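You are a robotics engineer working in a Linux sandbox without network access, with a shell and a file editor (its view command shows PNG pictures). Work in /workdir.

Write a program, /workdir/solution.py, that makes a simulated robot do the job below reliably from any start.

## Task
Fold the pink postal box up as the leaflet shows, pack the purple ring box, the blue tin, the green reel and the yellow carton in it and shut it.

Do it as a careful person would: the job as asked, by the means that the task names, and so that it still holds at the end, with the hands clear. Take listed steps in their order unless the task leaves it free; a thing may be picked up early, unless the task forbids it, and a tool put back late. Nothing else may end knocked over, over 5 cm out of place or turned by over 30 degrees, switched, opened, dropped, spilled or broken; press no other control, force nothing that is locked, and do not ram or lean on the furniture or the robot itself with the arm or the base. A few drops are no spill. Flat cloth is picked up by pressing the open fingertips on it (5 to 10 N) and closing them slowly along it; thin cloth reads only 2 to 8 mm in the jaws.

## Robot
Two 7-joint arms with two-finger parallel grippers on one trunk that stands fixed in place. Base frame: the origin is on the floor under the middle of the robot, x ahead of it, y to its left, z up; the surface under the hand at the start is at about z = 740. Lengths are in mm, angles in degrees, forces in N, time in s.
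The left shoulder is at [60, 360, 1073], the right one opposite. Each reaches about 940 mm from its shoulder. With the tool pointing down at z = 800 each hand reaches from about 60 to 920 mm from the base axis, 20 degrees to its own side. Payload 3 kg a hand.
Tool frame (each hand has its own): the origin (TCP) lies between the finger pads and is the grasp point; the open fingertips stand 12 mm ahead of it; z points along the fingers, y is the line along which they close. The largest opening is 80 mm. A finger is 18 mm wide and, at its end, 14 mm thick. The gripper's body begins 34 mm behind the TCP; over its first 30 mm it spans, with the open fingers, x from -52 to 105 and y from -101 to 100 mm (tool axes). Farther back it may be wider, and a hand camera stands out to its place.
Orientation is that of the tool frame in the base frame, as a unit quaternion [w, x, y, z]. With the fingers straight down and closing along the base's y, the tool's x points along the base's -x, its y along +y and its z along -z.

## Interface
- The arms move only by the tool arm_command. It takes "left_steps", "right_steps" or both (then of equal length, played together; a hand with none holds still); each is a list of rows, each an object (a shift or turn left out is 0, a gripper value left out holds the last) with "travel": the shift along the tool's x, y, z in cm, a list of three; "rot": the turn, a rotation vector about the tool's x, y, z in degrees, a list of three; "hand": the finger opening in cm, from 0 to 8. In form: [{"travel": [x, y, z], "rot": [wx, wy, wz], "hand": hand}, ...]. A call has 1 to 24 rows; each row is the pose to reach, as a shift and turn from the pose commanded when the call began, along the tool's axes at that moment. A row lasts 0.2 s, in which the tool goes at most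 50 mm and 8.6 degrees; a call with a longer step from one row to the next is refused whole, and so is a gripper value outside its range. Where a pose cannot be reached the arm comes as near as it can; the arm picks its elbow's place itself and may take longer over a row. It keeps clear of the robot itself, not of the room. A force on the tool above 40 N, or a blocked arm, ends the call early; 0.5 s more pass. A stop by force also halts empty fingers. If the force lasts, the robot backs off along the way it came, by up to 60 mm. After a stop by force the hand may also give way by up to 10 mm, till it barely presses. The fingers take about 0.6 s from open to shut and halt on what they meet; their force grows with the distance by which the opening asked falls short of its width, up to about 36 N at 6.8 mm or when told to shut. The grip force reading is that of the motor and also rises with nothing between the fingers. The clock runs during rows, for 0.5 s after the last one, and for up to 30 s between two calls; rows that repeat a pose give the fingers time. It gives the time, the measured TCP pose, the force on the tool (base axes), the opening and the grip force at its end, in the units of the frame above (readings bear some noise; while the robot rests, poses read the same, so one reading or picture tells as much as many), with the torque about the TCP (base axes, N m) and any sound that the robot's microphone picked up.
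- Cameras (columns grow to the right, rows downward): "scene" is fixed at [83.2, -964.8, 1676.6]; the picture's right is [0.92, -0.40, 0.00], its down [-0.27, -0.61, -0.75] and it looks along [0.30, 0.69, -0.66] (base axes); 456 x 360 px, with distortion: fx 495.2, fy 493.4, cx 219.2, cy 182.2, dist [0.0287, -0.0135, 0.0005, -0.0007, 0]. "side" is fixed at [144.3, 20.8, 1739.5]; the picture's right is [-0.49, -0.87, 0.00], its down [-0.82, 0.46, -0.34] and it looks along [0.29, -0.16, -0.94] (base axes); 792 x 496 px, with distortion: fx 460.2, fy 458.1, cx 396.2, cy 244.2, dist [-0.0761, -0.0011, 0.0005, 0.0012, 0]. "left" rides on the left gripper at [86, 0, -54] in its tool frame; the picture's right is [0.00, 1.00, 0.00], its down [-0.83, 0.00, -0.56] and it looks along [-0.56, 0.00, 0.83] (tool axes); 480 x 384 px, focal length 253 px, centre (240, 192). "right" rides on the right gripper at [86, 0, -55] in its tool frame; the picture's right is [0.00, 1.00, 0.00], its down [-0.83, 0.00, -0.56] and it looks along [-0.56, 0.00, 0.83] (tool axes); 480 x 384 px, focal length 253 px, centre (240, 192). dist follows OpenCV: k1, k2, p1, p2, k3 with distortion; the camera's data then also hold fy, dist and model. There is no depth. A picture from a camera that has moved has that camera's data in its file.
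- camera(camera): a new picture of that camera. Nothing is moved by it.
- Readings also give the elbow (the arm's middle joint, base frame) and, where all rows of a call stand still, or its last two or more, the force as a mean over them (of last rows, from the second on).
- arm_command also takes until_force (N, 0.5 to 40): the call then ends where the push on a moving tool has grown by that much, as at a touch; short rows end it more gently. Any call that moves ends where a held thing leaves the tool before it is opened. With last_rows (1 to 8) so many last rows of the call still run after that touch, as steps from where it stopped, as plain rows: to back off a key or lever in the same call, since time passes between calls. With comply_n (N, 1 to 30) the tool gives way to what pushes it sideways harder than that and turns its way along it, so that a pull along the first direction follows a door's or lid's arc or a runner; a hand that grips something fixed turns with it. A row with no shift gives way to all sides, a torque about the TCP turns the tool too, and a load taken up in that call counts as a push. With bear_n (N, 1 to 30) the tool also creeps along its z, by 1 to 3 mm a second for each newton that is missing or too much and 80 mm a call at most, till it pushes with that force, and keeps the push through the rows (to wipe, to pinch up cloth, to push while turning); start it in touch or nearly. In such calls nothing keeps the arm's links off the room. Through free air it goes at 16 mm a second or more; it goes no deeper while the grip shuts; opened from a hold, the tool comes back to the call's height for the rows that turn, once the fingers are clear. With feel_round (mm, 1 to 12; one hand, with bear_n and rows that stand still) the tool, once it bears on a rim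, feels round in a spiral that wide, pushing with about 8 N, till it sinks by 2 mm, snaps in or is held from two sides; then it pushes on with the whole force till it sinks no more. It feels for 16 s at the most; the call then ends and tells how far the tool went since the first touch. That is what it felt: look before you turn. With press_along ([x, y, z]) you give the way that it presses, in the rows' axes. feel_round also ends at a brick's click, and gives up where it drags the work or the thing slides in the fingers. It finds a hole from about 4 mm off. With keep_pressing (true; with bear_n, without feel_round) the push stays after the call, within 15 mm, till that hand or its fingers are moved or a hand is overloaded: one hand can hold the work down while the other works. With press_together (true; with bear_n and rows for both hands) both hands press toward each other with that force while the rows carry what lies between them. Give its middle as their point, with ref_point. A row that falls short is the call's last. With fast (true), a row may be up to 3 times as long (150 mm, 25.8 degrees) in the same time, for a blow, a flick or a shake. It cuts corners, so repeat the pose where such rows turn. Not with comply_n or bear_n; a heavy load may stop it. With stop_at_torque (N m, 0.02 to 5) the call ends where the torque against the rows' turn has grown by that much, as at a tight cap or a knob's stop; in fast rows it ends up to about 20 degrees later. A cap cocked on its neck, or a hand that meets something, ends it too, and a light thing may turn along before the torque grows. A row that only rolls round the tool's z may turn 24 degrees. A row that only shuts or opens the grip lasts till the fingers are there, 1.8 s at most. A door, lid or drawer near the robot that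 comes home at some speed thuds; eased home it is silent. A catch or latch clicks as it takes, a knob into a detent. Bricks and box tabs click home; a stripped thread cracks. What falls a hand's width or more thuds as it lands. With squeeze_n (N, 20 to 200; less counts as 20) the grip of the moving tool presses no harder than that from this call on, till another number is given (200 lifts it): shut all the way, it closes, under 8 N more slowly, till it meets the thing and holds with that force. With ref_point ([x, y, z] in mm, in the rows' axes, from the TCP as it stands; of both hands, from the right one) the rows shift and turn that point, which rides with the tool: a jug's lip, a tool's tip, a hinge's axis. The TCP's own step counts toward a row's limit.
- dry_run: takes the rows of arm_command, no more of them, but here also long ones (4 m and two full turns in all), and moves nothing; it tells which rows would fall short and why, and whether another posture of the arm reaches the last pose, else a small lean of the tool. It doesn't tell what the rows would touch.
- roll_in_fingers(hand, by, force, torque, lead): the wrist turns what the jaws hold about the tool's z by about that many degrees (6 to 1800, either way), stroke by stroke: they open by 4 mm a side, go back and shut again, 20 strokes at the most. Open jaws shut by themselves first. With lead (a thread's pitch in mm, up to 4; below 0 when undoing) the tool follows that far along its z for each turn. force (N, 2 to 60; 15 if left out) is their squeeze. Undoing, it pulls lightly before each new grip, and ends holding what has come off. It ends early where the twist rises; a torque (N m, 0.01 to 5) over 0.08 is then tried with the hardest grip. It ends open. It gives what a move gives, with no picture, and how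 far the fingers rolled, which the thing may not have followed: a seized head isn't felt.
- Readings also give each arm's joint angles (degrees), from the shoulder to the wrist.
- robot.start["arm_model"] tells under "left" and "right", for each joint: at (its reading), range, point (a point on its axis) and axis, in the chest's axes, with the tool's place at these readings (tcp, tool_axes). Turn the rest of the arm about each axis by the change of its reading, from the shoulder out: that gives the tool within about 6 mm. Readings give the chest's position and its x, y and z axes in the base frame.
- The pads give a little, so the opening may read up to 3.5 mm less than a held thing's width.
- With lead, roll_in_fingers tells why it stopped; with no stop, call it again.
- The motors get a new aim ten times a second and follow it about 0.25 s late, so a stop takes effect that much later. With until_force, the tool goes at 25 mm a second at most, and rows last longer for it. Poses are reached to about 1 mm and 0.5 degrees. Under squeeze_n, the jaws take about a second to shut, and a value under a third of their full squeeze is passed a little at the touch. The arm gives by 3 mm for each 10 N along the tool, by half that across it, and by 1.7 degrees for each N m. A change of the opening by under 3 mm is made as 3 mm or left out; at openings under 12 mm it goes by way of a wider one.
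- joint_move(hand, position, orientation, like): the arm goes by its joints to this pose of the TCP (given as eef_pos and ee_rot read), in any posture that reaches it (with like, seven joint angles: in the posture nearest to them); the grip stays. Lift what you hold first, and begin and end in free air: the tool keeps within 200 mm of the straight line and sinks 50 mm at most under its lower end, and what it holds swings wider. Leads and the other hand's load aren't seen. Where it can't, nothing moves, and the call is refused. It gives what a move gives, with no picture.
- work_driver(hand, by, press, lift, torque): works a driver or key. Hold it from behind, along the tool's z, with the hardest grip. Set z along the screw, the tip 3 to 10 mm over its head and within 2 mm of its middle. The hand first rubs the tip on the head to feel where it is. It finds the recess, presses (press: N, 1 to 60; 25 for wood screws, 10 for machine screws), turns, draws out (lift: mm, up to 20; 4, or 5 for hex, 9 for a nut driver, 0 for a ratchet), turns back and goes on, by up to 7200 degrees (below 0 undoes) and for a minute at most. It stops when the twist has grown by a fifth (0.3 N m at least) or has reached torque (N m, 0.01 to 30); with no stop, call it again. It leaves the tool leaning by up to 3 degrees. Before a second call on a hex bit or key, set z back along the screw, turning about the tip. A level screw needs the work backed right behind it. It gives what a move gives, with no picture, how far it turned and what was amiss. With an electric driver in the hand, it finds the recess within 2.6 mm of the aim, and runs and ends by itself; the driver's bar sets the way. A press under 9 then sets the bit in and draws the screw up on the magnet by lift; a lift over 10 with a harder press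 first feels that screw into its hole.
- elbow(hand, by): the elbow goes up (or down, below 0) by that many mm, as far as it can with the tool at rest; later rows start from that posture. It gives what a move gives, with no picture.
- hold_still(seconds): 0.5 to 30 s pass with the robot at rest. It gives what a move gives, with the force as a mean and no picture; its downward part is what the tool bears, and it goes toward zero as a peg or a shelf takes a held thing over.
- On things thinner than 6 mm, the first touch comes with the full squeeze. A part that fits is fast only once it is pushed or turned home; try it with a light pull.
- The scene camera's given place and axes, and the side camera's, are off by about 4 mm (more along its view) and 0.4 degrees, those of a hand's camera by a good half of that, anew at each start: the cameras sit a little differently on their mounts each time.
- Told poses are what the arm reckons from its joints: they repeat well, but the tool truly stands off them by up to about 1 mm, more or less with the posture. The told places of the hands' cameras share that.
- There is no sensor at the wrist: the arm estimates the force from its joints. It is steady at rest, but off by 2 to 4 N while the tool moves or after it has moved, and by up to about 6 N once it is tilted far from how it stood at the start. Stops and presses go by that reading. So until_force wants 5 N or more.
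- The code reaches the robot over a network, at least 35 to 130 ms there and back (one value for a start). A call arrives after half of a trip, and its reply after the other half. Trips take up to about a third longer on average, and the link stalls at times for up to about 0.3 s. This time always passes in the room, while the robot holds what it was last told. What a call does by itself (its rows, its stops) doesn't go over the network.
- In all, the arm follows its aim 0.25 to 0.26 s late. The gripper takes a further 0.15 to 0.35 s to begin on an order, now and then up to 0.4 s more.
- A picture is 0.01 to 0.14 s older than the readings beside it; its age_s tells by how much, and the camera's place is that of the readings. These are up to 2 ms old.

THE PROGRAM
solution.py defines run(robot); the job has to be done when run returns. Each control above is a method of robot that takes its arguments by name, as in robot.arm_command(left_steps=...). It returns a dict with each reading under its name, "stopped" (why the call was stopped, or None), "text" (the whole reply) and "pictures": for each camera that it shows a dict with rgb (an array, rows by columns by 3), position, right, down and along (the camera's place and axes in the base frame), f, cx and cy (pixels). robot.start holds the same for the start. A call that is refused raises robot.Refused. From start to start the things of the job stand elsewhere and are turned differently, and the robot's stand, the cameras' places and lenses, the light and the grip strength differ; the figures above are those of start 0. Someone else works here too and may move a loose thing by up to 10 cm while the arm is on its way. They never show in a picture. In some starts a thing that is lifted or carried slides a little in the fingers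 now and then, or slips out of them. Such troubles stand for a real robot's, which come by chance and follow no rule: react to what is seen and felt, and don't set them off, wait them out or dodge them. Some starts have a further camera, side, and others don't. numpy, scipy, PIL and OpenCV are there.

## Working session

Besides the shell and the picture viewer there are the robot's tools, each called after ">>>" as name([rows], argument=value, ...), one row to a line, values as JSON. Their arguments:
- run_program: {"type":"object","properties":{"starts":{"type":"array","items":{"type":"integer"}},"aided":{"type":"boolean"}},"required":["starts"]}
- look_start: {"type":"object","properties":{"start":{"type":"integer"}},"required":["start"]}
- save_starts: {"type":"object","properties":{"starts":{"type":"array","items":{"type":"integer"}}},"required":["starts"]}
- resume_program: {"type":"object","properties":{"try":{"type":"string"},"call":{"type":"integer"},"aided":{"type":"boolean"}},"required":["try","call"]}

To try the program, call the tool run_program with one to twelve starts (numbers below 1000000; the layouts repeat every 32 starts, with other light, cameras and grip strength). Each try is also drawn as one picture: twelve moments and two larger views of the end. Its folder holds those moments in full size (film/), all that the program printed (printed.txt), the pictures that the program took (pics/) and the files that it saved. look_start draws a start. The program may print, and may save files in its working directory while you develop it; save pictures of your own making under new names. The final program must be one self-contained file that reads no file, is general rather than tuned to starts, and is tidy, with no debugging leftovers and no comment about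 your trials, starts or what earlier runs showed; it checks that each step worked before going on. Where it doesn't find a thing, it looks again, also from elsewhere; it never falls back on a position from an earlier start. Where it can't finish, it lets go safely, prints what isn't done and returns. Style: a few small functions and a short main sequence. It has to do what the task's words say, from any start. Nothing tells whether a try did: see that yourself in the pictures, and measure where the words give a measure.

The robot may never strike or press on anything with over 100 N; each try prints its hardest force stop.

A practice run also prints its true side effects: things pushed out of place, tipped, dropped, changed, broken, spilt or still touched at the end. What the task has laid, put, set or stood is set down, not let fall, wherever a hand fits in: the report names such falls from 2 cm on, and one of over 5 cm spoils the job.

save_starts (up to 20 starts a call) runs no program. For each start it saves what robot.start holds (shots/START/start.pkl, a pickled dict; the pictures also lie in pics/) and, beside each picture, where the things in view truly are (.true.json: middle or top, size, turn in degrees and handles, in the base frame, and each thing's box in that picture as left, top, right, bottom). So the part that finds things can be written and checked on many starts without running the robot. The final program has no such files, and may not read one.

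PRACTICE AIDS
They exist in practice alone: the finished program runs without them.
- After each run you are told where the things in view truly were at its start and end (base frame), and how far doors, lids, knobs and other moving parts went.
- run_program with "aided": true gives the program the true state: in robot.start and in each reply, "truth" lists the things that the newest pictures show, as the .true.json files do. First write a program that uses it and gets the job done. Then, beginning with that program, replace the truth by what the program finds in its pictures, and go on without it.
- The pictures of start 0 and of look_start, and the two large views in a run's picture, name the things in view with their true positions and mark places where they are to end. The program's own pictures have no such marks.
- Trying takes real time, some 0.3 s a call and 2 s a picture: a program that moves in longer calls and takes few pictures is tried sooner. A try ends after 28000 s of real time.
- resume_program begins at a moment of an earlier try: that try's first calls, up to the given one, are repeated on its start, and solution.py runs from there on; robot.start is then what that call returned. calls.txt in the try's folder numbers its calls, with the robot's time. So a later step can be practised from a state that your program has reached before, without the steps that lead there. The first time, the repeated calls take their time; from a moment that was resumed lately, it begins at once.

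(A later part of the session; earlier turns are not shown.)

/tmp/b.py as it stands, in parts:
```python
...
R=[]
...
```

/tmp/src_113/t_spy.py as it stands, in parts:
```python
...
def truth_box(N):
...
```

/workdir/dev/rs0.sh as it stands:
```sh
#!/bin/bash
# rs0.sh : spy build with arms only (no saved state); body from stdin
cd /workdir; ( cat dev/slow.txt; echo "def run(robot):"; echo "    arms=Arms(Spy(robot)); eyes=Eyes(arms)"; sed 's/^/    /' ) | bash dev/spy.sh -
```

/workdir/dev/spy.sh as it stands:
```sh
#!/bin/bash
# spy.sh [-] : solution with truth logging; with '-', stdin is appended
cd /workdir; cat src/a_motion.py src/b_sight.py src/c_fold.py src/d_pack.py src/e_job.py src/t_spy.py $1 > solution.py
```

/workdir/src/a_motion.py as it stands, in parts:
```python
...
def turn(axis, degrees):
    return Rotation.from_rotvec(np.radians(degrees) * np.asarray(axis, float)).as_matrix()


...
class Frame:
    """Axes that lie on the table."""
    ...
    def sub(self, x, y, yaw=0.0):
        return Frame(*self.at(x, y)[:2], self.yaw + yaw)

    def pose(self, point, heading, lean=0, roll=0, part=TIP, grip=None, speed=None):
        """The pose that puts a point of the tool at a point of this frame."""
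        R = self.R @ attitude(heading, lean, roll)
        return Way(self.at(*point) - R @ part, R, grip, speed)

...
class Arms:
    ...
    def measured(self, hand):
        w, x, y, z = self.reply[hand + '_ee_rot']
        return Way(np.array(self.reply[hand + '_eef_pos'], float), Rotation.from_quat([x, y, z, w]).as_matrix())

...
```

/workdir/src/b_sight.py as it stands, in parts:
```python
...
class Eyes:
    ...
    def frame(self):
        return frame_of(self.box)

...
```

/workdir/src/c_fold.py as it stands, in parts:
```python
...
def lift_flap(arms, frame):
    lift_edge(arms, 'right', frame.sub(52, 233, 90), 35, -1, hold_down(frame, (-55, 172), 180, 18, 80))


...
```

>>> resume_program(try="114_start1006", call=227, aided=true)

```text
start 1006: the program ran to its end; ended at 581 s after 20 calls; force stops 0; side effects: postal lid is still touched; postal flap is still touched; picture: runs/115_start1006/film.png
truly, at the start (base frame, mm): pink postal box middle [600.0, -33.0, 741.0], turned -85.0 degrees; purple ring box middle [639.0, 249.0, 755.0], turned -45.0 degrees; pink postal box inside top [602.0, -32.0, 743.0], turned -85.0 degrees; blue tin middle [808.0, 219.0, 751.0], turned 43.0 degrees; green reel middle [537.0, -234.0, 750.0], turned 54.0 degrees; yellow carton middle [706.0, -257.0, 751.0], turned 175.0 degrees; pink postal box right front ear middle [521.0, -158.0, 741.0], turned to -0.0 degrees (shut 90.0, open 0.0); pink postal box right side middle [611.0, -150.0, 741.0], turned to 0.0 degrees (shut 90.0, open 0.0); pink postal box left back ear middle [676.0, 93.0, 741.0], turned to 0.0 degrees (shut 90.0, open 0.0); pink postal box left side middle [589.0, 85.0, 741.0], turned to 0.0 degrees (shut 90.0,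 open 0.0); pink postal box left lid wing middle [763.0, 91.0, 741.0], turned to 0.0 degrees (shut 90.0, open 0.0); pink postal box wall top middle [487.0, -43.0, 741.0], turned to -0.0 degrees (shut 90.0, open 0.0); pink postal box front wall middle [512.0, -41.0, 741.0], turned to -0.0 degrees (shut 90.0, open 0.0); pink postal box inner wall middle [463.0, -45.0, 741.0], turned to 0.0 degrees (shut 90.0, open 0.0); pink postal box left front ear middle [499.0, 77.0, 741.0], turned to -0.0 degrees (shut 90.0, open 0.0); pink postal box right back ear middle [698.0, -142.0, 741.0], turned to 0.0 degrees (shut 90.0, open 0.0)
truly, at the end (base frame, mm): pink postal box middle [518.0, -38.0, 782.0], turned -91.0 degrees; purple ring box middle [571.0, 345.0, 755.0], turned 0.0 degrees; pink postal box inside top [520.0, -38.0, 783.0], turned -91.0 degrees; blue tin middle [669.0, 286.0, 751.0], turned 46.0 degrees; green reel middle [522.0, -426.0, 750.0], turned 40.0 degrees; yellow carton middle [671.0, -426.0, 751.0], turned -90.0 degrees; pink postal box lid middle [675.0, -40.0, 741.0], turned to 0.0 degrees (shut 90.0, open 0.0); pink postal box left lid wing middle [679.0, 68.0, 742.0], turned to 1.1 degrees (shut 90.0, open 0.0); pink postal box lid flap middle [750.0, -40.0, 752.0], turned to 39.7 degrees (shut 90.0, open 0.0); pink postal box left back ear middle [583.0, 33.0, 760.0], turned to 87.6 degrees (shut 90.0, open 0.0); pink postal box back wall middle [592.0, -39.0, 741.0], turned to 37.9 degrees (shut 90.0, open 0.0); pink postal box right lid wing middle [677.0, -148.0, 742.0], turned to 0.1 degrees (shut 90.0, open 0.0); pink postal box right back ear middle [581.0, -111.0, 760.0], turned to 88.2 degrees (shut 90.0, open 0.0); pink postal box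 left side middle [533.0, 58.0, 800.0], turned to 90.0 degrees (shut 90.0, open 0.0); pink postal box right side middle [531.0, -135.0, 800.0], turned to 89.2 degrees (shut 90.0, open 0.0); pink postal box left front ear middle [482.0, 32.0, 838.0], turned to 89.5 degrees (shut 90.0, open 0.0)
truly, parts that move: pink postal box right front ear turns from 90 (shut) to 0 (open) degrees: -0 at the start, -0 to 153.7 on the way, 89.5 at the end; pink postal box right side turns from 90 (shut) to 0 (open) degrees: 0 at the start, 0 to 132.1 on the way, 89.2 at the end; pink postal box left back ear turns from 90 (shut) to 0 (open) degrees: 0 at the start, -0.2 to 152.7 on the way, 87.6 at the end; pink postal box left side turns from 90 (shut) to 0 (open) degrees: 0 at the start, 0 to 134.2 on the way, 90 at the end; pink postal box left lid wing turns from 90 (shut) to 0 (open) degrees: 0 at the start, 0 to 1.1 on the way, 1.1 at the end; pink postal box wall top turns from 90 (shut) to 0 (open) degrees: -0 at the start, -0 to 90.2 on the way, 90.2 at the end; pink postal box front wall turns from 90 (shut) to 0 (open) degrees: -0 at the start, -0 to 91.7 on the way, 89.3 at the end; pink postal box inner wall turns from 90 (shut) to 0 (open) degrees: 0 at the start, 0 to 100.8 on the way, 88.9 at the end
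[506.  -40.6 740. ] -89.51197211187942
start R 52 288 104 F 2 0 0 | L -50 173 105 F 1 -1 0 | {'x': np.float64(505.6), 'y': np.float64(-40.0), 'yaw': np.float64(-89.7), 'base': 38, 'lid': -0.0, 'flap': 0.4}
[24.6, 41.3, 3.2, 94.9, 23.0, 37.5, -80.4] [17.6, 58.2, 4.4, 62.4, -5.5, 56.7, -67.7] [303.8, 243.0, 1256.1] [355.1, -259.1, 1170.2]
6/11 R 52 288 17 F 1 0 0 | L -50 171 22 F 2 0 1 | {'x': np.float64(505.6), 'y': np.float64(-39.9), 'yaw': np.float64(-89.8), 'base': 38, 'lid': -0.0, 'flap': 0.4}
11/11 R 52 288 14 F 0 1 3 | L -50 172 17 F -2 -10 20 | {'x': np.float64(505.6), 'y': np.float64(-39.9), 'yaw': np.float64(-89.8), 'base': 38, 'lid': 0.0, 'flap': 0.4}
6/54 R 53 278 14 F 0 11 0 | L -49 171 17 F -2 -10 20 | {'x': np.float64(504.8), 'y': np.float64(-38.7), 'yaw': np.float64(-90.0), 'base': 38, 'lid': 0.0, 'flap': 1.4}
12/54 R 54 275 22 F -1 10 -1 | L -49 171 17 F -3 -10 21 | {'x': np.float64(504.1), 'y': np.float64(-38.2), 'yaw': np.float64(-90.6), 'base': 38, 'lid': 0.0, 'flap': 13.1}
18/54 R 54 272 30 F 1 9 -3 | L -49 171 17 F -2 -10 21 | {'x': np.float64(504.1), 'y': np.float64(-38.2), 'yaw': np.float64(-90.6), 'base': 38, 'lid': 0.0, 'flap': 24.9}
24/54 R 54 268 38 F 3 9 1 | L -49 171 17 F -2 -10 20 | {'x': np.float64(504.1), 'y': np.float64(-38.2), 'yaw': np.float64(-90.6), 'base': 38, 'lid': 0.0, 'flap': 39.7}
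enough
```

```bash
cd /workdir && cat > dev/flap.txt <<'E'
f0=Frame(0,0,0); h=f0.sub(52,233,90).pose((41.5,0,90),-90,0,3,(0,14,12))
m=arms.measured('right'); Rz=m.R@h.R.T; yaw=np.degrees(np.arctan2(Rz[1,0],Rz[0,0]))
o=m.p-turn(Z,yaw)@(h.p-f0.origin); frame=Frame(o[0],o[1],yaw)
def show(tag):
    r=arms.reply; arms.robot.camera(camera='right'); arms.robot.camera(camera='left'); t=truth_box(T)
    loc=lambda h:' '.join('%d'%round(v) for v in (np.array(r[h+'_eef_pos'])-frame.origin)@frame.R)
    F=lambda h:' '.join('%d'%round(v) for v in np.array(r[h+'_force'])@frame.R)
    print(tag,'R',loc('right'),'F',F('right'),'| L',loc('left'),'F',F('left'),'|',[round(float(t[k]),1) for k in ('x','y','yaw','base','lid','flap') if k in t],np.round(r['left_joint angles']),np.round(r['right_joint angles']))
show('start')
ac=arms.robot.r.arm_command
mv=arms.move
def move(**k):
    try: mv(**k)
    finally: show('')
arms.move=move; arms.travel=lambda **k:None
try: lift_flap(arms,frame)
except Trouble as t: print(t)
E
bash dev/rs0.sh < dev/flap.txt; sed -n '1,200p' runs/114_start1003/calls.txt | awk '$4!="arm_command"{printf "%s:%s ", $1,substr($4,1,3)}' | cut -c1-900
```

```text
2:cam 3:cam 5:cam 6:cam 8:cam 9:cam 12:cam 17:joi 23:cam 24:cam 27:cam 36:cam 37:cam 40:cam 50:joi 52:cam 53:cam 55:cam 56:cam 58:joi 67:cam 68:cam 78:joi 80:cam 81:cam 83:joi 92:joi 94:joi 96:cam 97:cam 103:cam 104:cam 106:joi 108:cam 109:cam 111:joi 113:cam 114:cam 116:cam 117:cam 125:cam 126:cam 134:cam 135:cam 140:hol 144:cam 145:cam 150:hol 154:cam 155:cam 157:joi 163:hol 167:hol 172:joi 174:cam 175:cam 177:joi 183:hol 187:hol 192:cam 193:cam 197:cam 198:cam 
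```

>>> resume_program(try="114_start1006", call=239, aided=true)

```text
start 1006: the program ran to its end; ended at 614 s after 13 calls; force stops 0; side effects: none; picture: runs/116_start1006/film.png
truly, at the start (base frame, mm): pink postal box middle [600.0, -33.0, 741.0], turned -85.0 degrees; purple ring box middle [639.0, 249.0, 755.0], turned -45.0 degrees; pink postal box inside top [602.0, -32.0, 743.0], turned -85.0 degrees; blue tin middle [808.0, 219.0, 751.0], turned 43.0 degrees; green reel middle [537.0, -234.0, 750.0], turned 54.0 degrees; yellow carton middle [706.0, -257.0, 751.0], turned 175.0 degrees; pink postal box right front ear middle [521.0, -158.0, 741.0], turned to -0.0 degrees (shut 90.0, open 0.0); pink postal box right side middle [611.0, -150.0, 741.0], turned to 0.0 degrees (shut 90.0, open 0.0); pink postal box left back ear middle [676.0, 93.0, 741.0], turned to 0.0 degrees (shut 90.0, open 0.0); pink postal box left side middle [589.0, 85.0, 741.0], turned to 0.0 degrees (shut 90.0, open 0.0); pink postal box left lid wing middle [763.0, 91.0, 741.0], turned to 0.0 degrees (shut 90.0, open 0.0); pink postal box wall top middle [487.0, -43.0, 741.0], turned to -0.0 degrees (shut 90.0, open 0.0); pink postal box front wall middle [512.0, -41.0, 741.0], turned to -0.0 degrees (shut 90.0, open 0.0); pink postal box inner wall middle [463.0, -45.0, 741.0], turned to 0.0 degrees (shut 90.0, open 0.0); pink postal box left front ear middle [499.0, 77.0, 741.0], turned to -0.0 degrees (shut 90.0, open 0.0); pink postal box right back ear middle [698.0, -142.0, 741.0], turned to 0.0 degrees (shut 90.0, open 0.0)
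truly, at the end (base frame, mm): pink postal box middle [515.0, -34.0, 782.0], turned -92.0 degrees; purple ring box middle [571.0, 345.0, 755.0], turned 0.0 degrees; pink postal box inside top [517.0, -34.0, 782.0], turned -92.0 degrees; green reel middle [522.0, -426.0, 750.0], turned 40.0 degrees; yellow carton middle [671.0, -426.0, 751.0], turned -90.0 degrees; pink postal box lid flap middle [749.0, -43.0, 749.0], turned to 24.4 degrees (shut 90.0, open 0.0); pink postal box lid middle [672.0, -40.0, 742.0], turned to -0.0 degrees (shut 90.0, open 0.0); pink postal box left lid wing middle [679.0, 68.0, 742.0], turned to 1.1 degrees (shut 90.0, open 0.0); pink postal box left back ear middle [581.0, 35.0, 760.0], turned to 87.6 degrees (shut 90.0, open 0.0); pink postal box back wall middle [589.0, -37.0, 742.0], turned to 37.5 degrees (shut 90.0, open 0.0); pink postal box left side middle [531.0, 62.0, 799.0], turned to 90.0 degrees (shut 90.0, open 0.0); pink postal box right lid wing middle [671.0, -148.0, 742.0], turned to 0.1 degrees (shut 90.0, open 0.0); pink postal box right back ear middle [576.0, -109.0, 760.0], turned to 88.2 degrees (shut 90.0, open 0.0); pink postal box wall top middle [491.0, -33.0, 855.0], turned to 90.2 degrees (shut 90.0, open 0.0); leaflet middle [978.0, -14.0, 873.0], turned -87.0 degrees; pink postal box inner wall middle [481.0, -33.0, 836.0], turned to 88.9 degrees (shut 90.0, open 0.0)
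truly, parts that move: pink postal box right front ear turns from 90 (shut) to 0 (open) degrees: -0 at the start, -0 to -0 on the way, -0 at the end; pink postal box right side turns from 90 (shut) to 0 (open) degrees: 0 at the start, 0 to 89.2 on the way, 89.2 at the end; pink postal box left back ear turns from 90 (shut) to 0 (open) degrees: 0 at the start, 0 to 87.6 on the way, 87.6 at the end; pink postal box left side turns from 90 (shut) to 0 (open) degrees: 0 at the start, 0 to 90 on the way, 90 at the end; pink postal box left lid wing turns from 90 (shut) to 0 (open) degrees: 0 at the start, 0 to 1.1 on the way, 1.1 at the end; pink postal box wall top turns from 90 (shut) to 0 (open) degrees: -0 at the start, -0 to 90.2 on the way, 90.2 at the end; pink postal box front wall turns from 90 (shut) to 0 (open) degrees: -0 at the start, -0 to 89.3 on the way, 89.3 at the end; pink postal box inner wall turns from 90 (shut) to 0 (open) degrees: 0 at the start, 0 to 88.9 on the way, 88.9 at the end
start R 52 288 103 F -1 0 0 | L -50 172 113 F -1 0 0 | [501.9, -35.7, -91.2, 38.0, -0.0, 0.3] [ 21.  41.   7.  95.  19.  39. -80.] [ 20.  56.   0.  66.  -2.  55. -68.]
 R 52 288 14 F 0 -1 3 | L -50 172 17 F -2 -6 17 | [501.9, -35.7, -91.2, 38.0, 0.0, 0.3] [ 19.  52.  10.  92.  17.  31. -80.] [ 20.  66.   1.  61.  -2.  49. -67.]
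 R 52 292 92 F 0 3 2 | L -49 172 17 F -1 -6 18 | [500.5, -33.7, -92.1, 38.0, 0.0, 24.4] [ 19.  52.  10.  91.  17.  31. -81.] [  6.  61.  23.  63. -25.  57. -58.]
 R 52 292 91 F 0 1 2 | L -50 172 103 F -1 0 0 | [500.5, -33.7, -92.1, 38.0, -0.0, 24.4] [ 19.  42.  10.  96.  16.  37. -78.] [  6.  61.  23.  63. -25.  57. -58.]
```

```bash
cd /workdir && ls && wc -l src/*.py && cat src/a_motion.py
```

```text
dev
pics
runs
shots
solution.py
src
start0
summ.py
  208 src/a_motion.py
  331 src/b_sight.py
  296 src/c_fold.py
  104 src/d_pack.py
  167 src/e_job.py
  112 src/t_aided.py
   73 src/t_spy.py
 1291 total
"""Folds the pink postal box as its leaflet shows, packs the four things in it and shuts it.

The hand cameras measure the box and the things before and after each step; a step that fell short is repeated.
Box axes: origin on the table under the middle of the base, x to the box's right, y toward the lid, z up.
Lengths are in mm, angles in degrees.
"""
import re
from collections import namedtuple
from contextlib import suppress

import cv2
import numpy as np
from scipy.optimize import least_squares
from scipy.spatial.transform import Rotation

TABLE = 740.0
DEPTH = 460.0                                 # free depth of the table, from its edge to the leaflet
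MIDDLE = -40.0                                # y of the line on which the box is worked
SAFE = 185.0                                  # fingertip height that clears the open lid
HAND = {-1: 'left', 1: 'right'}               # the hand on each x side of a box that faces the robot
TIP = (0, 0, 12)                              # tool points: the middle of the fingertips,
TOE, HEEL = (9, 0, 12), (-9, 0, 12)           # and their edges toward and away from the camera
X, Y, Z = np.eye(3)
Thing = namedtuple('Thing', 'hue size corner slot')
THINGS = {'ring box': Thing(275, (42, 42, 30), 5, (-36, 34)),
          'tin': Thing(225, (45, 45, 23), 22.5, (-36, -15)),
          'reel': Thing(135, (44, 44, 20), 22, (36, 31)),
          'carton': Thing(50, (50, 36, 22), 1, (36, -15))}
Way = namedtuple('Way', 'p R grip speed', defaults=(None, None))    # speed is in mm a row


class Trouble(Exception):
    """A step went otherwise than planned."""


class OutOfReach(Trouble):
    """An arm fell short of a pose."""


# ---------------------------------------------------------------- poses and moves

def turn(axis, degrees):
    return Rotation.from_rotvec(np.radians(degrees) * np.asarray(axis, float)).as_matrix()


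def wrap(degrees, period=360.0):
    return (degrees + period / 2) % period - period / 2


def polar(degrees):
    return np.array([np.cos(np.radians(degrees)), np.sin(np.radians(degrees))])


def attitude(heading, lean=0, roll=0):
    """Fingers down, camera toward heading, the hand leaning toward its camera."""
    return turn(Z, heading - 180) @ np.diag([-1.0, 1.0, -1.0]) @ turn(Y, -lean) @ turn(X, roll)


class Frame:
    """Axes that lie on the table."""

    def __init__(self, x, y, yaw=0.0):
        self.origin, self.yaw, self.R = np.array([x, y, TABLE]), yaw, turn(Z, yaw)

    def at(self, x, y, z=0.0):
        return self.origin + self.R @ [x, y, z]

    def sub(self, x, y, yaw=0.0):
        return Frame(*self.at(x, y)[:2], self.yaw + yaw)

    def pose(self, point, heading, lean=0, roll=0, part=TIP, grip=None, speed=None):
        """The pose that puts a point of the tool at a point of this frame."""
        R = self.R @ attitude(heading, lean, roll)
        return Way(self.at(*point) - R @ part, R, grip, speed)

    def swung(self, way, y, degrees, **changes):
        """A pose turned about the line along x that lies on the table at y; above 0 the front rises."""
        hinge, R = self.at(0, y, 1.5), turn(-self.R[:, 0], degrees)
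        return way._replace(p=hinge + R @ (way.p - hinge), R=R @ way.R, **changes)


def shifted(way, by, **changes):
    return way._replace(p=way.p + by, **changes)


def from_shoulder(point):
    return np.hypot(point[0] - 60, abs(point[1]) - 360)


def leeway(poses):
    """The distance between the hands, less what an arm is drawn in or stretched out too far."""
    strain = sum(max(abs(from_shoulder(way.p) - 550) - 170, 0) for way in poses.values())
    return np.linalg.norm(poses['left'].p[:2] - poses['right'].p[:2]) - 20 * strain


class Arms:
    """Plays lists of poses on one or both arms."""

    def __init__(self, robot):
        self.robot, self.reply, self.clicks = robot, robot.start, 0
        self.aim = {hand: self.measured(hand) for hand in HAND.values()}

    def measured(self, hand):
        w, x, y, z = self.reply[hand + '_ee_rot']
        return Way(np.array(self.reply[hand + '_eef_pos'], float), Rotation.from_quat([x, y, z, w]).as_matrix())

    def opening(self, hand):
        return self.reply[hand + '_opening']

    def rows(self, ways):
        """Cuts the ways into rows that are short enough, the hands keeping in step."""
        rows, last = [], self.aim
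        for goals in ways:
            spins = {h: Rotation.from_matrix(last[h].R.T @ w.R).as_rotvec() for h, w in goals.items()}
            lengths = [np.linalg.norm(w.p - last[h].p) / (w.speed or 45) for h, w in goals.items()]
            lengths += [np.linalg.norm(spin) / np.radians(8) for spin in spins.values()]
            count = max(1, int(np.ceil(max(lengths) - 1e-6)))
            rows += [{h: w._replace(p=last[h].p + (w.p - last[h].p) * k, R=last[h].R @ turn(spins[h], np.degrees(k)))
                      for h, w in goals.items()} for k in np.arange(1, count + 1) / count]
            last = goals
        return rows

    def step(self, hand, way):
        p, R = self.aim[hand][:2]
        step = {'travel': ((way.p - p) @ R / 10).tolist(),
                'rot': np.degrees(Rotation.from_matrix(R.T @ way.R).as_rotvec()).tolist()}
        return step if way.grip is None else {**step, 'hand': float(np.clip(way.grip, 0, 80)) / 10}

    def move(self, left=(), right=(), loose=False, **options):
        """Returns whether it ended at a touch. With loose, what is in the jaws may give way."""
        lists = {h: w for h, w in (('left', left), ('right', right)) if len(w)}
        todo = [{h: w[min(i, len(w) - 1)] for h, w in lists.items()} for i in range(max(len(left), len(right)))]
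        while todo:
            todo = self.rows(todo)
            rows, todo = todo[:24], todo[24:]
            steps = {h + '_steps': [self.step(h, row[h]) for row in rows] for h in lists}
            self.reply = self.robot.arm_command(**steps, **options)
            self.clicks += self.reply['text'].count('click')
            stop, short = self.reply['stopped'], 'out of reach' in self.reply['text']
            for h in lists:
                self.aim[h] = self.measured(h) if stop or short else Way(*rows[-1][h][:2])
            if stop and loose and 'left the tool' in stop:
                todo = rows[min(int(re.search(r'row (\d+)', stop).group(1)), len(rows) - 1):] + todo
            elif stop and 'until_force' in options and 'left the tool' not in stop:
                return True
            elif stop:
                raise Trouble(stop)
            elif short and max(np.linalg.norm(self.aim[h].p - rows[-1][h].p) for h in lists) > 4:
                raise OutOfReach('a pose is out of reach')
        return False

    def grip(self, hand, opening, **options):
        self.move(**{hand: [self.aim[hand]._replace(grip=opening)] * 2}, loose=True, **options)
        return self.opening(hand)

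    def wait(self, seconds):
        self.reply = self.robot.hold_still(seconds=seconds)

    def straighten(self, hand):
        """Brings back an elbow that has swung to the side, where it may meet the wall or the other arm."""
        j = self.reply[hand + '_joint angles']
        like = [j[0] + j[2], j[1] * polar(j[2])[0], 0, j[3], 0, j[5], j[6]]
        with suppress(self.robot.Refused):
            self.reply = self.robot.joint_move(hand=hand, position=self.reply[hand + '_eef_pos'],
                                               orientation=self.reply[hand + '_ee_rot'], like=like)
        self.aim[hand] = self.measured(hand)

    def travel(self, height=SAFE, speed=None, **goals):
        """Up, across and down. The wrists turn the way that their range allows, at the end that has more leeway."""
        raised = lambda way: shifted(way, Z * max(0, TABLE + height + 12 - way.p[2]), speed=speed)
        for hand in goals:
            if abs(self.reply[hand + '_joint angles'][2]) > 20:
                with suppress(OutOfReach):
                    self.move(**{h: [raised(self.aim[h])] for h in goals})
                    self.straighten(hand)
        early, ways = leeway({**self.aim, **goals}) < leeway(self.aim), {}
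        for hand, goal in goals.items():
            up, over, middle = raised(self.aim[hand]), raised(goal), 135 if hand == 'left' else 225
            a, b = (wrap(np.degrees(np.arctan2(w.R[1, 1], w.R[0, 1])) + 90 - middle) for w in (up, goal))
            end, own = (up, a) if early else (over, b)
            turning = [Way(end.p, turn(Z, c - own) @ end.R, goal.grip, speed) for c in (a, (a + b) / 2, b)]
            ways[hand] = [up, *turning, over, goal]
        try:
            self.move(**ways)
        except OutOfReach:
            self.move(**{hand: way[-2:] for hand, way in ways.items()})


def aside(side):
    """Where a hand waits while the other one works."""
    return Frame(480, MIDDLE - 310 * side).pose((0, 0, 250), 180 + 30 * side, grip=80)


def let_go(arms, hand, opening=24):
    arms.grip(hand, opening)
    with suppress(OutOfReach):
        arms.move(**{hand: [shifted(arms.aim[hand], -60 * arms.aim[hand].R[:, 2], speed=15)]})


def withdraw(arms):
    """Sets down what a hand carries, lets go of the box and draws back."""
    for hand in HAND.values():
        opening = arms.opening(hand)
        if opening > 25 and arms.reply[hand + '_gripper_force'] > 12:
            down = shifted(arms.aim[hand], Z * (TABLE + 12 - arms.aim[hand].p[2]), speed=5)
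            arms.move(**{hand: [down]}, until_force=7)
        if arms.aim[hand].p[2] < TABLE + SAFE:
            let_go(arms, hand, max(opening + 9, 24) if opening > 1 else 0)
```

```bash
cd /workdir && cat src/c_fold.py
```

```text
# ---------------------------------------------------------------- folding

HANDHOLDS = (((-118, 88), (118, 88)), ((0, -137), (0, 250)), ((-118, -91), (108, 185)), ((118, -91), (-108, 185)))
FINGERS = np.array([(x, s * y, z) for x in (-9, 9) for s in (-1, 1) for y, z in ((14, 0), (23, -34))])    # when shut


def outward(side):
    """The heading that points away from the box's middle."""
    return 90 - 90 * side


def hold_down(frame, point, heading, lean, grip):
    """Hover pose and way down of open fingertips that hold flat card on the table with about 20 N."""
    hover, *down = (frame.pose((*point, z), heading, lean, part=TOE, grip=grip, speed=v)
                    for z, v in ((90, None), (20, 20), (8, 6), (-6, 3)))
    return hover, down


def slide(arms, points, frames):
    """Shut fingers press on points of the flat blank and take it through the frames."""
    heading = 180 - wrap(frames[-1].yaw - frames[0].yaw) / 2 - frames[0].yaw
    at = lambda frame, hand, z, speed=None: frame.pose((*points[hand], z), heading, grip=0, speed=speed)
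    arms.travel(**{HAND[s]: at(frames[0], HAND[s], 20) if HAND[s] in points else aside(s) for s in HAND})
    arms.move(**{hand: [at(frames[0], hand, 8, 6), at(frames[0], hand, 1, 3)] for hand in points})
    stroke = (frames[0], frames[0], *frames, frames[-1])
    arms.move(**{hand: [at(frame, hand, 1, 5) for frame in stroke] for hand in points}, bear_n=14)
    arms.move(**{hand: [at(frames[-1], hand, 30, 8)] for hand in points})
    arms.aim.update({hand: arms.measured(hand) for hand in points})


def slide_blank(arms, frame, goal):
    """One stroke toward the goal. To turn the blank both hands press on small panels, which pivot easily."""
    middle, pivot = frame.sub(0, 53), goal.sub(0, 20)
    spin, pivot = wrap(goal.yaw - frame.yaw), Frame(*pivot.origin[:2], frame.yaw)
    if np.linalg.norm(middle.origin - pivot.origin) > 70:
        return slide(arms, {HAND[side_of(middle)]: (0, 53)}, [frame, pivot.sub(0, -53)])
    strokes = []
    for pair in HANDHOLDS:
        for left, right in (pair, pair[::-1]):
            slant = wrap(frame.yaw + np.degrees(np.arctan2(*np.subtract(left, right)[::-1])) - 90)
            part = np.clip(spin, -45 - slant, 45 - slant)
            if abs(slant) < 50:
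                strokes.append((abs(spin - part) + abs(slant) / 20, part, {'left': left, 'right': right}))
    _, part, points = min(strokes, key=lambda stroke: stroke[0])
    turned = [pivot.sub(0, 0, a).sub(0, -53) for a in np.linspace(0, part, 2 + int(abs(part) / 5))]
    slide(arms, points, [frame] + turned * int(abs(part) > 10) + [goal] * int(part == spin))


def lift_edge(arms, hand, hinge, length, camera, holder):
    """A finger's flank lifts the flat panel along hinge's x by its edge, then gets under it and raises it further."""
    other = 'left' if hand == 'right' else 'right'
    at = lambda x, z, roll=0, speed=None: hinge.pose((x, 0, z), 90 * camera, 0, -camera * (3 + roll),
                                                     (0, -14 * camera, 12), 0, speed)
    hover, down = holder
    arms.travel(**{hand: at(length + 6.5, 90), other: hover})
    arms.move(**{hand: [at(length + 6.5, z, speed=v) for z, v in ((20, 20), (5, 8), (-1, 3))], other: down})
    lift = [at(*polar(a) * (length - 6, length - 3), np.clip(a - 12, 0, 9), 2) for a in range(5, 46, 5)]
    under = [at(length + 12, 28, 9, 8), at(length + 12, 8, speed=10), at(length + 6.5, 0, speed=4)]
    rise = [at((length - 5) * polar(a)[0], max(length * polar(a)[1] - 9, 0), speed=3) for a in range(15, 56, 10)]
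    away = [at(length + 10, 28, speed=8), at(length + 10, 80)]
    arms.move(**{hand: [at(length - 6, -1, speed=3), *lift, *under, *rise, *away]})
    arms.move(**{other: [hover._replace(speed=20)]})


def lift_side(arms, frame, side):
    holder = hold_down(frame, (-50 * side, 0), outward(-side), 17, 80)
    lift_edge(arms, HAND[side], frame.sub(96.5 * side, 0, outward(side)), 43, -side, holder)


def sweep_point(angle, length, radius):
    """Where a fingertip's edge stands, from a hinge, to hold its panel at an angle."""
    c, s = polar(angle)
    if angle <= 90:
        return (length - 4) * c + 1.5 * s, 0, np.clip(length * s - 8, 1.5, radius)
    return radius * c + 1.5 * s, 0, max(1.5 + radius * s - 1.5 * c, 1.5)


def crease(arms, side, holder, finger, length, radius, top, hold):
    """While the other hand holds the box down, a finger sweeps a lifted panel to top, and lets it spring back."""
    hand, other, (hover, down) = HAND[side], HAND[-side], holder
    sweep = lambda angles, speed: [finger(sweep_point(a, length, radius), a, speed) for a in angles]
    arms.travel(**{hand: finger((length + 10, 0, 70), 0, None), other: hover})
    arms.move(**{hand: [finger((length + 10, 0, z), 0, v) for z, v in ((15, 20), (8, 6), (1.5, 3))], other: down})
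    arms.move(**{hand: sweep([15, 25, 35, 45, 60, 75, *np.linspace(90, top, 5)], 5)})
    arms.wait(hold)
    arms.move(**{hand: sweep(np.linspace(top, 50, 6), 10) + [finger((length + 5, 0, 80), 0, 20)]})
    arms.move(**{other: [hover._replace(speed=20)]})


def heel_at(hinge):
    """Poses in which the heel of the shut fingers pushes a panel about this hinge."""
    return lambda point, angle, speed: hinge.pose(point, 0, np.interp(angle, (135, 150), (0, 10)), 0, HEEL, 0, speed)


def crease_side(arms, frame, side, top):
    holder = hold_down(frame, (-62 * side, 0), outward(-side), 10, 60)
    crease(arms, side, holder, heel_at(frame.sub(96.5 * side, 0, outward(side))), 43, 30, top, 10)


def ear_pose(frame, side, wall, end, angle, clear=0, speed=None):
    """Shut fingers behind the foot of an ear (end -1 front, 1 back) that is folded by angle on its wall."""
    c, s = polar(np.interp(angle, (0, 60), (wall, 82)))
    up, out, along = np.array([side * c, 0, s]), np.array([side * s, 0, -c]), end * Y
    c, s = polar(angle)
    ear, face = along * c - out * s, out * c + along * s
    heading = outward(side) + side * end * np.interp(angle, (0, 70, 90, 150), (0, 70, 70, 0))
    lean = np.interp(angle, (0, 45, 90, 110), (15, 10, 3, 0))
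    flank = max(-FINGERS @ attitude(heading, lean).T @ face)
    point = ((96.5 * side, 63.5 * end, 1.5) + ear * np.interp(angle, (90, 155), (36, 29)) + up * 10
             + face * (1.5 + flank + clear))
    return frame.pose(point, heading, lean, grip=0, speed=speed)


def fold_ears(arms, frame, side, ends, walls):
    """One hand holds the box by the opposite wall; the other folds the ears of a side well past square."""
    hand, at = HAND[side], lambda *pose: ear_pose(frame, side, walls[side], *pose)
    over = lambda end: shifted(at(end, 0, 10), frame.R @ (22 * side, 0, 70))
    arms.travel(**{hand: over(ends[0])})
    arms.straighten(hand)
    pinch_side(arms, frame, -side, 0, 0, walls[-side], splay=12)
    for end in ends:
        arms.move(**{hand: [over(end), at(end, 0, 10, 20), *(at(end, a, 0, 9) for a in np.linspace(0, 157, 14))]})
        arms.wait(4)
        away = shifted(at(end, 80, 3, 30), frame.R @ (40 * side, 0, 60))
        arms.move(**{hand: [*(at(end, a, 0, 14) for a in np.linspace(157, 80, 5)), away]})
    let_go(arms, HAND[-side])


def square_sides(arms, frame):
    """Both hands push the side walls upright."""
    at = lambda s, x, z, speed=None: frame.pose((s * x, 0, z), outward(s), part=HEEL, grip=0, speed=speed)
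    arms.travel(**{HAND[s]: at(s, 122, 25) for s in HAND})
    arms.move(**{HAND[s]: [at(s, 98, 25, 5), at(s, 98, 25), at(s, 122, 25, 10)] for s in HAND})


def pinch_side(arms, frame, side, y, lean, angle=90, tilt=0, splay=0):
    """A hand takes its side wall, which stands at angle; returns the pose in which it holds it, splayed by splay."""
    hand = HAND[side]
    held = frame.pose((side * (96.5 + 18.5 * polar(splay)[1]), y, 20), 90, lean, side * splay)
    out = frame.R[:, 0] * side * 30 * polar(angle + splay)[0]
    down = frame.swung(shifted(held, out), 66.5, tilt, grip=24, speed=15)
    arms.travel(**{hand: shifted(down, -60 * down.R[:, 2], speed=None)})
    arms.move(**{hand: [down, frame.swung(held, 66.5, tilt, speed=5)]})
    if not 1 < arms.grip(hand, 0, squeeze_n=200) < 5:
        raise Trouble('the side wall is not in the fingers')
    return held


def tip_forward(arms, frame, held):
    """Tips the tray onto its front, so that the table starts the front wall's crease."""
    angles = (*range(0, 46, 5), 45, 45, 45, *range(40, -1, -5))
    arms.move(left=[frame.swung(held, -66.5, -a, speed=15) for a in angles])


def astride(frame, outer, inner, speed=3):
    """The tips of the open fingers on either side of the front wall, each at its y and z."""
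    gap, rise = np.subtract(inner, outer)
    roll = np.degrees(np.arctan2(rise, gap))
    return frame.pose((56, *np.add(inner, outer) / 2), 0, 0, roll, grip=np.hypot(gap, rise), speed=speed)


def sweep_front(arms, frame):
    """The right hand's far finger takes the lifted front wall up by its edge, then bends the inner wall over."""
    arc = ((-174, 21), (-174, 12), (-158, 12), (-152, 27), (-141, 45), (-122, 66),
           (-98, 79), (-72, 85), (-48, 85), (-30, 75), (-22, 63), (-21, 52))
    sweep = [frame.pose((56, y, z), 0, part=(0, -36, 12), grip=44, speed=6) for y, z in arc]
    arms.travel(right=sweep[0]._replace(speed=None))
    arms.move(right=sweep[1:])
    arms.move(right=[astride(frame, outer, (-36, 51)) for outer in ((-96, 51), (-94, 37))], loose=True)


def gather_front(arms, frame):
    """The right hand pushes up a front wall that has sprung back, its far finger riding over the inner wall."""
    arms.travel(right=astride(frame, (-170, 27), (-118, 55), None))
    arms.move(right=[astride(frame, *p, 5) for p in (((-100, 27), (-48, 55)), ((-80, 33), (-36, 54)))], loose=True)


def pinch_front(arms, frame):
    """The right hand pinches the inner wall down. Where it lands on an ear, easing off lets the ear slip under it."""
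    down = (((-70, 38), (-38, 50)), ((-70, 33), (-40, 39)), ((-70, 29), (-43, 29)), ((-72, 19), (-34, 14)))
    shut = (((-72, 15), (-41, 11)), ((-71, 13.5), (-47, 11)), ((-69, 12.5), (-53, 12)), ((-68, 12), (-58, 12)))
    blocked = True
    for _ in range(8):
        blocked = arms.move(right=[astride(frame, *p) for p in down * blocked + shut], loose=True, until_force=22)
        if not blocked and arms.grip('right', 0, squeeze_n=200) < 10.5:
            return
    raise Trouble('the inner wall does not go down')


def seat_tabs(arms, frame):
    """Both hands bear down on the wall, harder each time, till the tabs click into their slots."""
    top = lambda z, speed=None: frame.pose((-72, -62, z), 180, 12, grip=0, speed=speed)
    pinch = lambda z, grip=None: frame.pose((56, -63, z), 0, grip=grip, speed=3)
    arms.move(left=[top(80)] * 3 + [top(54, 8)])
    before = arms.clicks
    for depth in (35, 32, 30):
        arms.move(left=[top(depth, 2)] * 4, right=[pinch(3, 0)] * 4, loose=True, squeeze_n=20)
        arms.grip('right', 14)
        arms.move(left=[top(54, 5)], right=[pinch(13)], loose=True)
        if arms.clicks > before:
            break
        arms.grip('right', 0, squeeze_n=200)
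    arms.move(left=[top(70, 8)], right=[pinch(13, 14 if arms.clicks > before else 80)] * 2, loose=True)
    arms.move(right=[pinch(70)._replace(speed=8)])


def carry(arms, frame, goal, held):
    """Slides the tray by its pinched wall until frame lies at goal."""
    spin, ways = wrap(goal.yaw - frame.yaw), []
    for k in np.linspace(0, 1, 2 + int(abs(spin) / 6)):
        R = turn(Z, spin * k)
        origin = frame.origin + (goal.origin - frame.origin) * k
        ways.append(Way(origin + R @ (held.p - frame.origin) + 0.5 * Z, R @ held.R, speed=12))
    arms.move(left=ways + [shifted(ways[-1], -0.5 * Z)])
    return shifted(ways[-1], -0.5 * Z, speed=None)


def crease_back(arms, start, frame):
    """Brings the tray to frame, tips it onto its back wall and leaves it propped up, the lid flat on the table."""
    arms.travel(right=aside(1))
    lean = -np.interp(frame.origin[0], (420, 500), (24, 36))
    held = carry(arms, start, frame, pinch_side(arms, start, -1, -15, lean))
    arms.move(left=[frame.swung(held, 66.5, a, speed=15) for a in range(0, 89, 8)])
    arms.wait(3)
    arms.move(left=[frame.swung(held, 66.5, a, speed=15) for a in (80, 72, 64, 56, 48, 43)])
    hover, down = hold_down(frame, (65, 198), 0, 17, 20)
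    arms.travel(right=hover)
    arms.move(right=down)
    let_go(arms, 'left')
    arms.move(right=[down[-1], down[-2]._replace(speed=3), hover._replace(speed=20)])


def lift_flap(arms, frame):
    lift_edge(arms, 'right', frame.sub(52, 233, 90), 35, -1, hold_down(frame, (-55, 172), 180, 18, 80))


def crease_flap(arms, frame, top):
    """The flap is creased short of square: its spring against the inner wall keeps the lid shut."""
    hinge = frame.sub(45, 233, 90)
    pad = lambda point, _, speed: hinge.pose(np.maximum(point, (-99, 0, 4)), 270, 12, 0, (9, -25, 12), 50, speed)
    crease(arms, 1, hold_down(frame, (-45, 155), 180, 18, 30), pad, 35, 22, top, 2)


def lift_wing(arms, frame, side):
    holder = hold_down(frame, (-50 * side, 178), outward(-side), 10, 50)
    lift_edge(arms, HAND[side], frame.sub(92 * side, 183, outward(side)), 36, side, holder)


def crease_wing(arms, frame, side, top):
    holder = hold_down(frame, (-45 * side, 178), outward(-side), 8, 50)
    crease(arms, side, holder, heel_at(frame.sub(92 * side, 183, outward(side))), 36, 24, top, 2)


def stand_tray(arms, frame, tilt, edge):
    """Rocks the propped-up tray back onto its base, well inside the table's edge."""
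    arms.travel(right=aside(1))
    held = pinch_side(arms, frame, -1, 0, -np.interp(frame.origin[0], (420, 500), (13, 20)), tilt=tilt)
    arms.move(left=[frame.swung(held, 66.5, a, speed=10) for a in np.linspace(tilt, 0, 7)])
    if frame.origin[0] < edge + 50:
        carry(arms, frame, Frame(edge + 70, MIDDLE, -90), held)
    let_go(arms, 'left')


# ---------------------------------------------------------------- shutting

def turn_tray(arms, frame, goal):
    """Brings the packed tray round, so that each hand has room on its side of the lid."""
    arms.travel(right=aside(1))
    carry(arms, frame, goal, pinch_side(arms, frame, -1, 0, -20))
    let_go(arms, 'left')


def lid_pose(frame, angle, speed):
    """One finger on the outside of the lid, swung by angle from lying flat; the other ends up behind the back wall."""
    hinge = (66.5, 1.5) + 43 * polar(min(angle, 90))
    radius = 101 if angle <= 90 else np.interp(angle, (90, 120, 157, 180), (101, 80, 76, 71))
    y, z = hinge + radius * polar(angle) + (1.5 + 7 * abs(polar(angle - 153)[1])) * polar(angle - 90)
    return frame.pose((62, y, z), 180, 0, 27, (0, -45, 12), 76, speed)


def shut_lid(arms, frame, angle):
    """The left hand swings the lid over; the right one keeps the box from sliding, then tucks the flap in."""
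    stop = lambda y, z, speed: frame.pose((35, y, z), 270, 43, part=HEEL, grip=80, speed=speed)
    tuck = lambda y, z, speed: frame.pose((118, y, z), 270, 30, part=HEEL, grip=80, speed=speed)
    angles = [angle] + [a for a in (45, 60, 75, 90, 105, 120, 135, 147, 157) if a > angle]
    swing = [lid_pose(frame, a, 10) for a in angles]
    arms.travel(left=shifted(swing[0], 25 * frame.R[:, 1], speed=25), right=stop(-85, 60, None))
    arms.move(right=[stop(-80, 40, 10), stop(-68.5, 40, 3)])
    arms.move(left=swing)
    arms.move(right=[stop(-105, 42, 8), tuck(-105, 50, 15), tuck(-95, 86, 15), tuck(-70, 82, 6), tuck(-45, 68, 3)])
    arms.move(left=[lid_pose(frame, 172, 2)], right=[tuck(-46, 58, 2)])
    arms.move(right=[tuck(-85, 64, 4), tuck(-170, 90, 25)])
    arms.move(left=[lid_pose(frame, a, 2) for a in (178, 182)])
    arms.wait(8)
    arms.move(left=[lid_pose(frame, 177, 2), shifted(lid_pose(frame, 177, 8), frame.R @ (0, 25, 50))])
```

```bash
cd /workdir && cat src/e_job.py; cat dev/build.sh; cat dev/flap.txt; cat dev/rs0.sh
```

```text
# ---------------------------------------------------------------- the job

PROPPED = {'base': 39, 'back': 0}             # the tray tipped back by its crease, the lid flat on the table


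def bench(eyes):
    """Where the blank is folded."""
    return Frame(np.clip(eyes.edge + 175, 486, 630), MIDDLE, -90)


def lies_at(eyes, goal, distance):
    return np.linalg.norm(eyes.frame.origin - goal.origin) < distance and abs(wrap(eyes.frame.yaw - goal.yaw)) < 4


def placed(frame):
    return {'x': frame.origin[0], 'y': frame.origin[1], 'yaw': frame.yaw}


def repeat(arms, action, look, done, tries=3):
    """Acts and looks till the pictures show it done."""
    for attempt in range(tries + 1):
        if done():
            return
        if attempt < tries:
            try:
                action()
            except Trouble as trouble:
                print('Drawing back:', trouble)
                withdraw(arms)
            look()
    raise Trouble(f'it is not right after {tries} tries')


def fold(arms, eyes, action, expected, least):
    """Repeats an action till the first of the hinges that it works on stands at the least angle."""
    name = next(iter(expected))
    repeat(arms, action, lambda: eyes.look(expected), lambda: eyes.box[name] >= least)


def make_room(arms, eyes):
    eyes.survey()
    handy = lambda place: clearance(place, eyes.frame, bench(eyes)) > 38 and abs(lean_at(place)) < 5
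    for name in THINGS:
        repeat(arms, lambda: park(arms, eyes, name), lambda: eyes.search([name]), lambda: handy(eyes.places[name]), 4)


def place_blank(arms, eyes):
    eyes.look()
    for _ in range(3):
        repeat(arms, lambda: slide_blank(arms, eyes.frame, bench(eyes)), lambda: eyes.look(placed(bench(eyes)), True),
               lambda: lies_at(eyes, bench(eyes), 12), 8)
        if eyes.calibrate() and lies_at(eyes, bench(eyes), 16):
            return
    raise Trouble('the views of the blank disagree')


def fold_sides(arms, eyes):
    for side, hand in HAND.items():
        fold(arms, eyes, lambda: lift_side(arms, eyes.frame, side), {hand + ' side': 22}, 12)
    for side, hand in HAND.items():
        fold(arms, eyes, lambda: crease_side(arms, eyes.frame, side, 134), {hand + ' side': 78}, 70)


def tuck_ears(arms, eyes):
    walls = lambda: {side: eyes.box[hand + ' side'] for side, hand in HAND.items()}
    for side, hand in HAND.items():
        ears = {-1: hand + ' front ear', 1: hand + ' back ear'}
        open_ends = lambda: [end for end, ear in ears.items() if eyes.box[ear] < 75]
        expected = {'left side': 76, 'right side': 76, **dict.fromkeys(ears.values(), 88)}
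        repeat(arms, lambda: fold_ears(arms, eyes.frame, side, open_ends(), walls()), lambda: eyes.look(expected),
               lambda: not open_ends())
    fold(arms, eyes, lambda: square_sides(arms, eyes.frame), {'right side': 78, 'left side': 78}, 75)


def fold_front(arms, eyes):
    def roll():
        frame = eyes.frame
        arms.travel(right=aside(1))
        held = pinch_side(arms, frame, -1, 25, 15, eyes.box['left side'])
        if eyes.box['front'] < 12:
            tip_forward(arms, frame, held)
        (sweep_front if eyes.box['front'] < 38 else gather_front)(arms, frame)
        pinch_front(arms, frame)
        let_go(arms, 'left')
        seat_tabs(arms, frame)
    fold(arms, eyes, roll, {'front': 90, 'top': 85, 'inner': 95, 'left side': 89, 'right side': 89}, 82)
    eyes.box.update({'front': 89.5, 'top': 85, 'inner': 95, 'left side': 89.5, 'right side': 89.5})


def fold_back(arms, eyes):
    goal = Frame(np.interp(eyes.edge, (300, 380, 460), (420, 500, 516)), MIDDLE, -90)

    def tip():
        if eyes.box['base'] > 8:
            stand_tray(arms, eyes.frame, eyes.box['base'], eyes.edge)
            eyes.look({'base': 0, 'back': eyes.box['base']})
        crease_back(arms, eyes.frame, goal)
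    repeat(arms, tip, lambda: eyes.look({**PROPPED, **placed(goal)}),
           lambda: eyes.box['base'] > 27 and lies_at(eyes, goal, 25))
    eyes.box['back'] = 0


def fold_on_lid(arms, eyes, action, name, angle, least):
    """Folds a part of the lid, which has to lie flat on the table for it."""
    fold(arms, eyes, lambda: (fold_back(arms, eyes), action(eyes.frame)), {name: angle, **PROPPED}, least)


def fold_flap(arms, eyes):
    tops = iter((128, 134, 140))
    fold_on_lid(arms, eyes, lambda frame: lift_flap(arms, frame), 'flap', 22, 12)
    fold_on_lid(arms, eyes, lambda frame: crease_flap(arms, frame, next(tops)), 'flap', 64, 56)


def fold_wings(arms, eyes):
    for side, hand in HAND.items():
        fold_on_lid(arms, eyes, lambda frame: lift_wing(arms, frame, side), hand + ' wing', 22, 12)
    for side, hand in HAND.items():
        fold_on_lid(arms, eyes, lambda frame: crease_wing(arms, frame, side, 172), hand + ' wing', 94, 87)


def pack(arms, eyes):
    def packed(name):
        (x, y, _), slot = (eyes.places[name].origin - eyes.frame.origin) @ eyes.frame.R, THINGS[name].slot
        return 27 < x * np.sign(slot[0]) < 60 and abs(y - slot[1]) < 8

    def look(name):
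        eyes.look({'back': eyes.box['back']})
        peek = eyes.frame.pose((-10, 40, 150), 270, -15, grip=80)
        if not eyes.spot(eyes.views(left=peek, waiting=1), name):
            eyes.search([name])
    repeat(arms, lambda: stand_tray(arms, eyes.frame, eyes.box['base'], eyes.edge),
           lambda: eyes.look({'base': 0, 'back': 37}), lambda: eyes.box['base'] < 6)
    eyes.box['base'] = 0
    for name in THINGS:
        repeat(arms, lambda: put_in(arms, eyes, name), lambda: look(name), lambda: packed(name), 5)


def shut(arms, eyes):
    goal = Frame(max(eyes.edge + 115, 500), MIDDLE, 0)

    def close():
        repeat(arms, lambda: turn_tray(arms, eyes.frame, goal), lambda: eyes.look({'back': 37, **placed(goal)}),
               lambda: lies_at(eyes, goal, 30))
        shut_lid(arms, eyes.frame, eyes.box['back'])
    repeat(arms, close, lambda: eyes.look({'back': 88, 'lid': 93, 'flap': 85}),
           lambda: eyes.box['back'] > 82 and eyes.box['back'] + eyes.box['lid'] > 177)


STEPS = {'make room': make_room, 'lay the blank square': place_blank, 'fold the sides': fold_sides,
         'fold the ears': tuck_ears, 'roll the front wall': fold_front, 'fold the back wall': fold_back,
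         'fold the flap': fold_flap, 'fold the wings': fold_wings, 'pack the things': pack, 'shut the lid': shut}


def run(robot):
    arms = Arms(robot)
    eyes, todo = Eyes(arms), list(STEPS)
    try:
        while todo:
            STEPS[todo[0]](arms, eyes)
            todo.pop(0)
        print('The box is folded, packed and shut.')
    except (Trouble, robot.Refused) as trouble:
        print(f'Not done: {", ".join(todo)} ({trouble}).')
        with suppress(Trouble, robot.Refused):
            withdraw(arms)
#!/bin/bash
cd /workdir; cat src/a_motion.py src/b_sight.py src/c_fold.py src/d_pack.py src/e_job.py > solution.py
f0=Frame(0,0,0); h=f0.sub(52,233,90).pose((41.5,0,90),-90,0,3,(0,14,12))
m=arms.measured('right'); Rz=m.R@h.R.T; yaw=np.degrees(np.arctan2(Rz[1,0],Rz[0,0]))
o=m.p-turn(Z,yaw)@(h.p-f0.origin); frame=Frame(o[0],o[1],yaw)
def show(tag):
    r=arms.reply; arms.robot.camera(camera='right'); arms.robot.camera(camera='left'); t=truth_box(T)
    loc=lambda h:' '.join('%d'%round(v) for v in (np.array(r[h+'_eef_pos'])-frame.origin)@frame.R)
    F=lambda h:' '.join('%d'%round(v) for v in np.array(r[h+'_force'])@frame.R)
    print(tag,'R',loc('right'),'F',F('right'),'| L',loc('left'),'F',F('left'),'|',[round(float(t[k]),1) for k in ('x','y','yaw','base','lid','flap') if k in t],np.round(r['left_joint angles']),np.round(r['right_joint angles']))
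show('start')
ac=arms.robot.r.arm_command
mv=arms.move
def move(**k):
    try: mv(**k)
    finally: show('')
arms.move=move; arms.travel=lambda **k:None
try: lift_flap(arms,frame)
except Trouble as t: print(t)
#!/bin/bash
# rs0.sh : spy build with arms only (no saved state); body from stdin
cd /workdir; ( cat dev/slow.txt; echo "def run(robot):"; echo "    arms=Arms(Spy(robot)); eyes=Eyes(arms)"; sed 's/^/    /' ) | bash dev/spy.sh -
```

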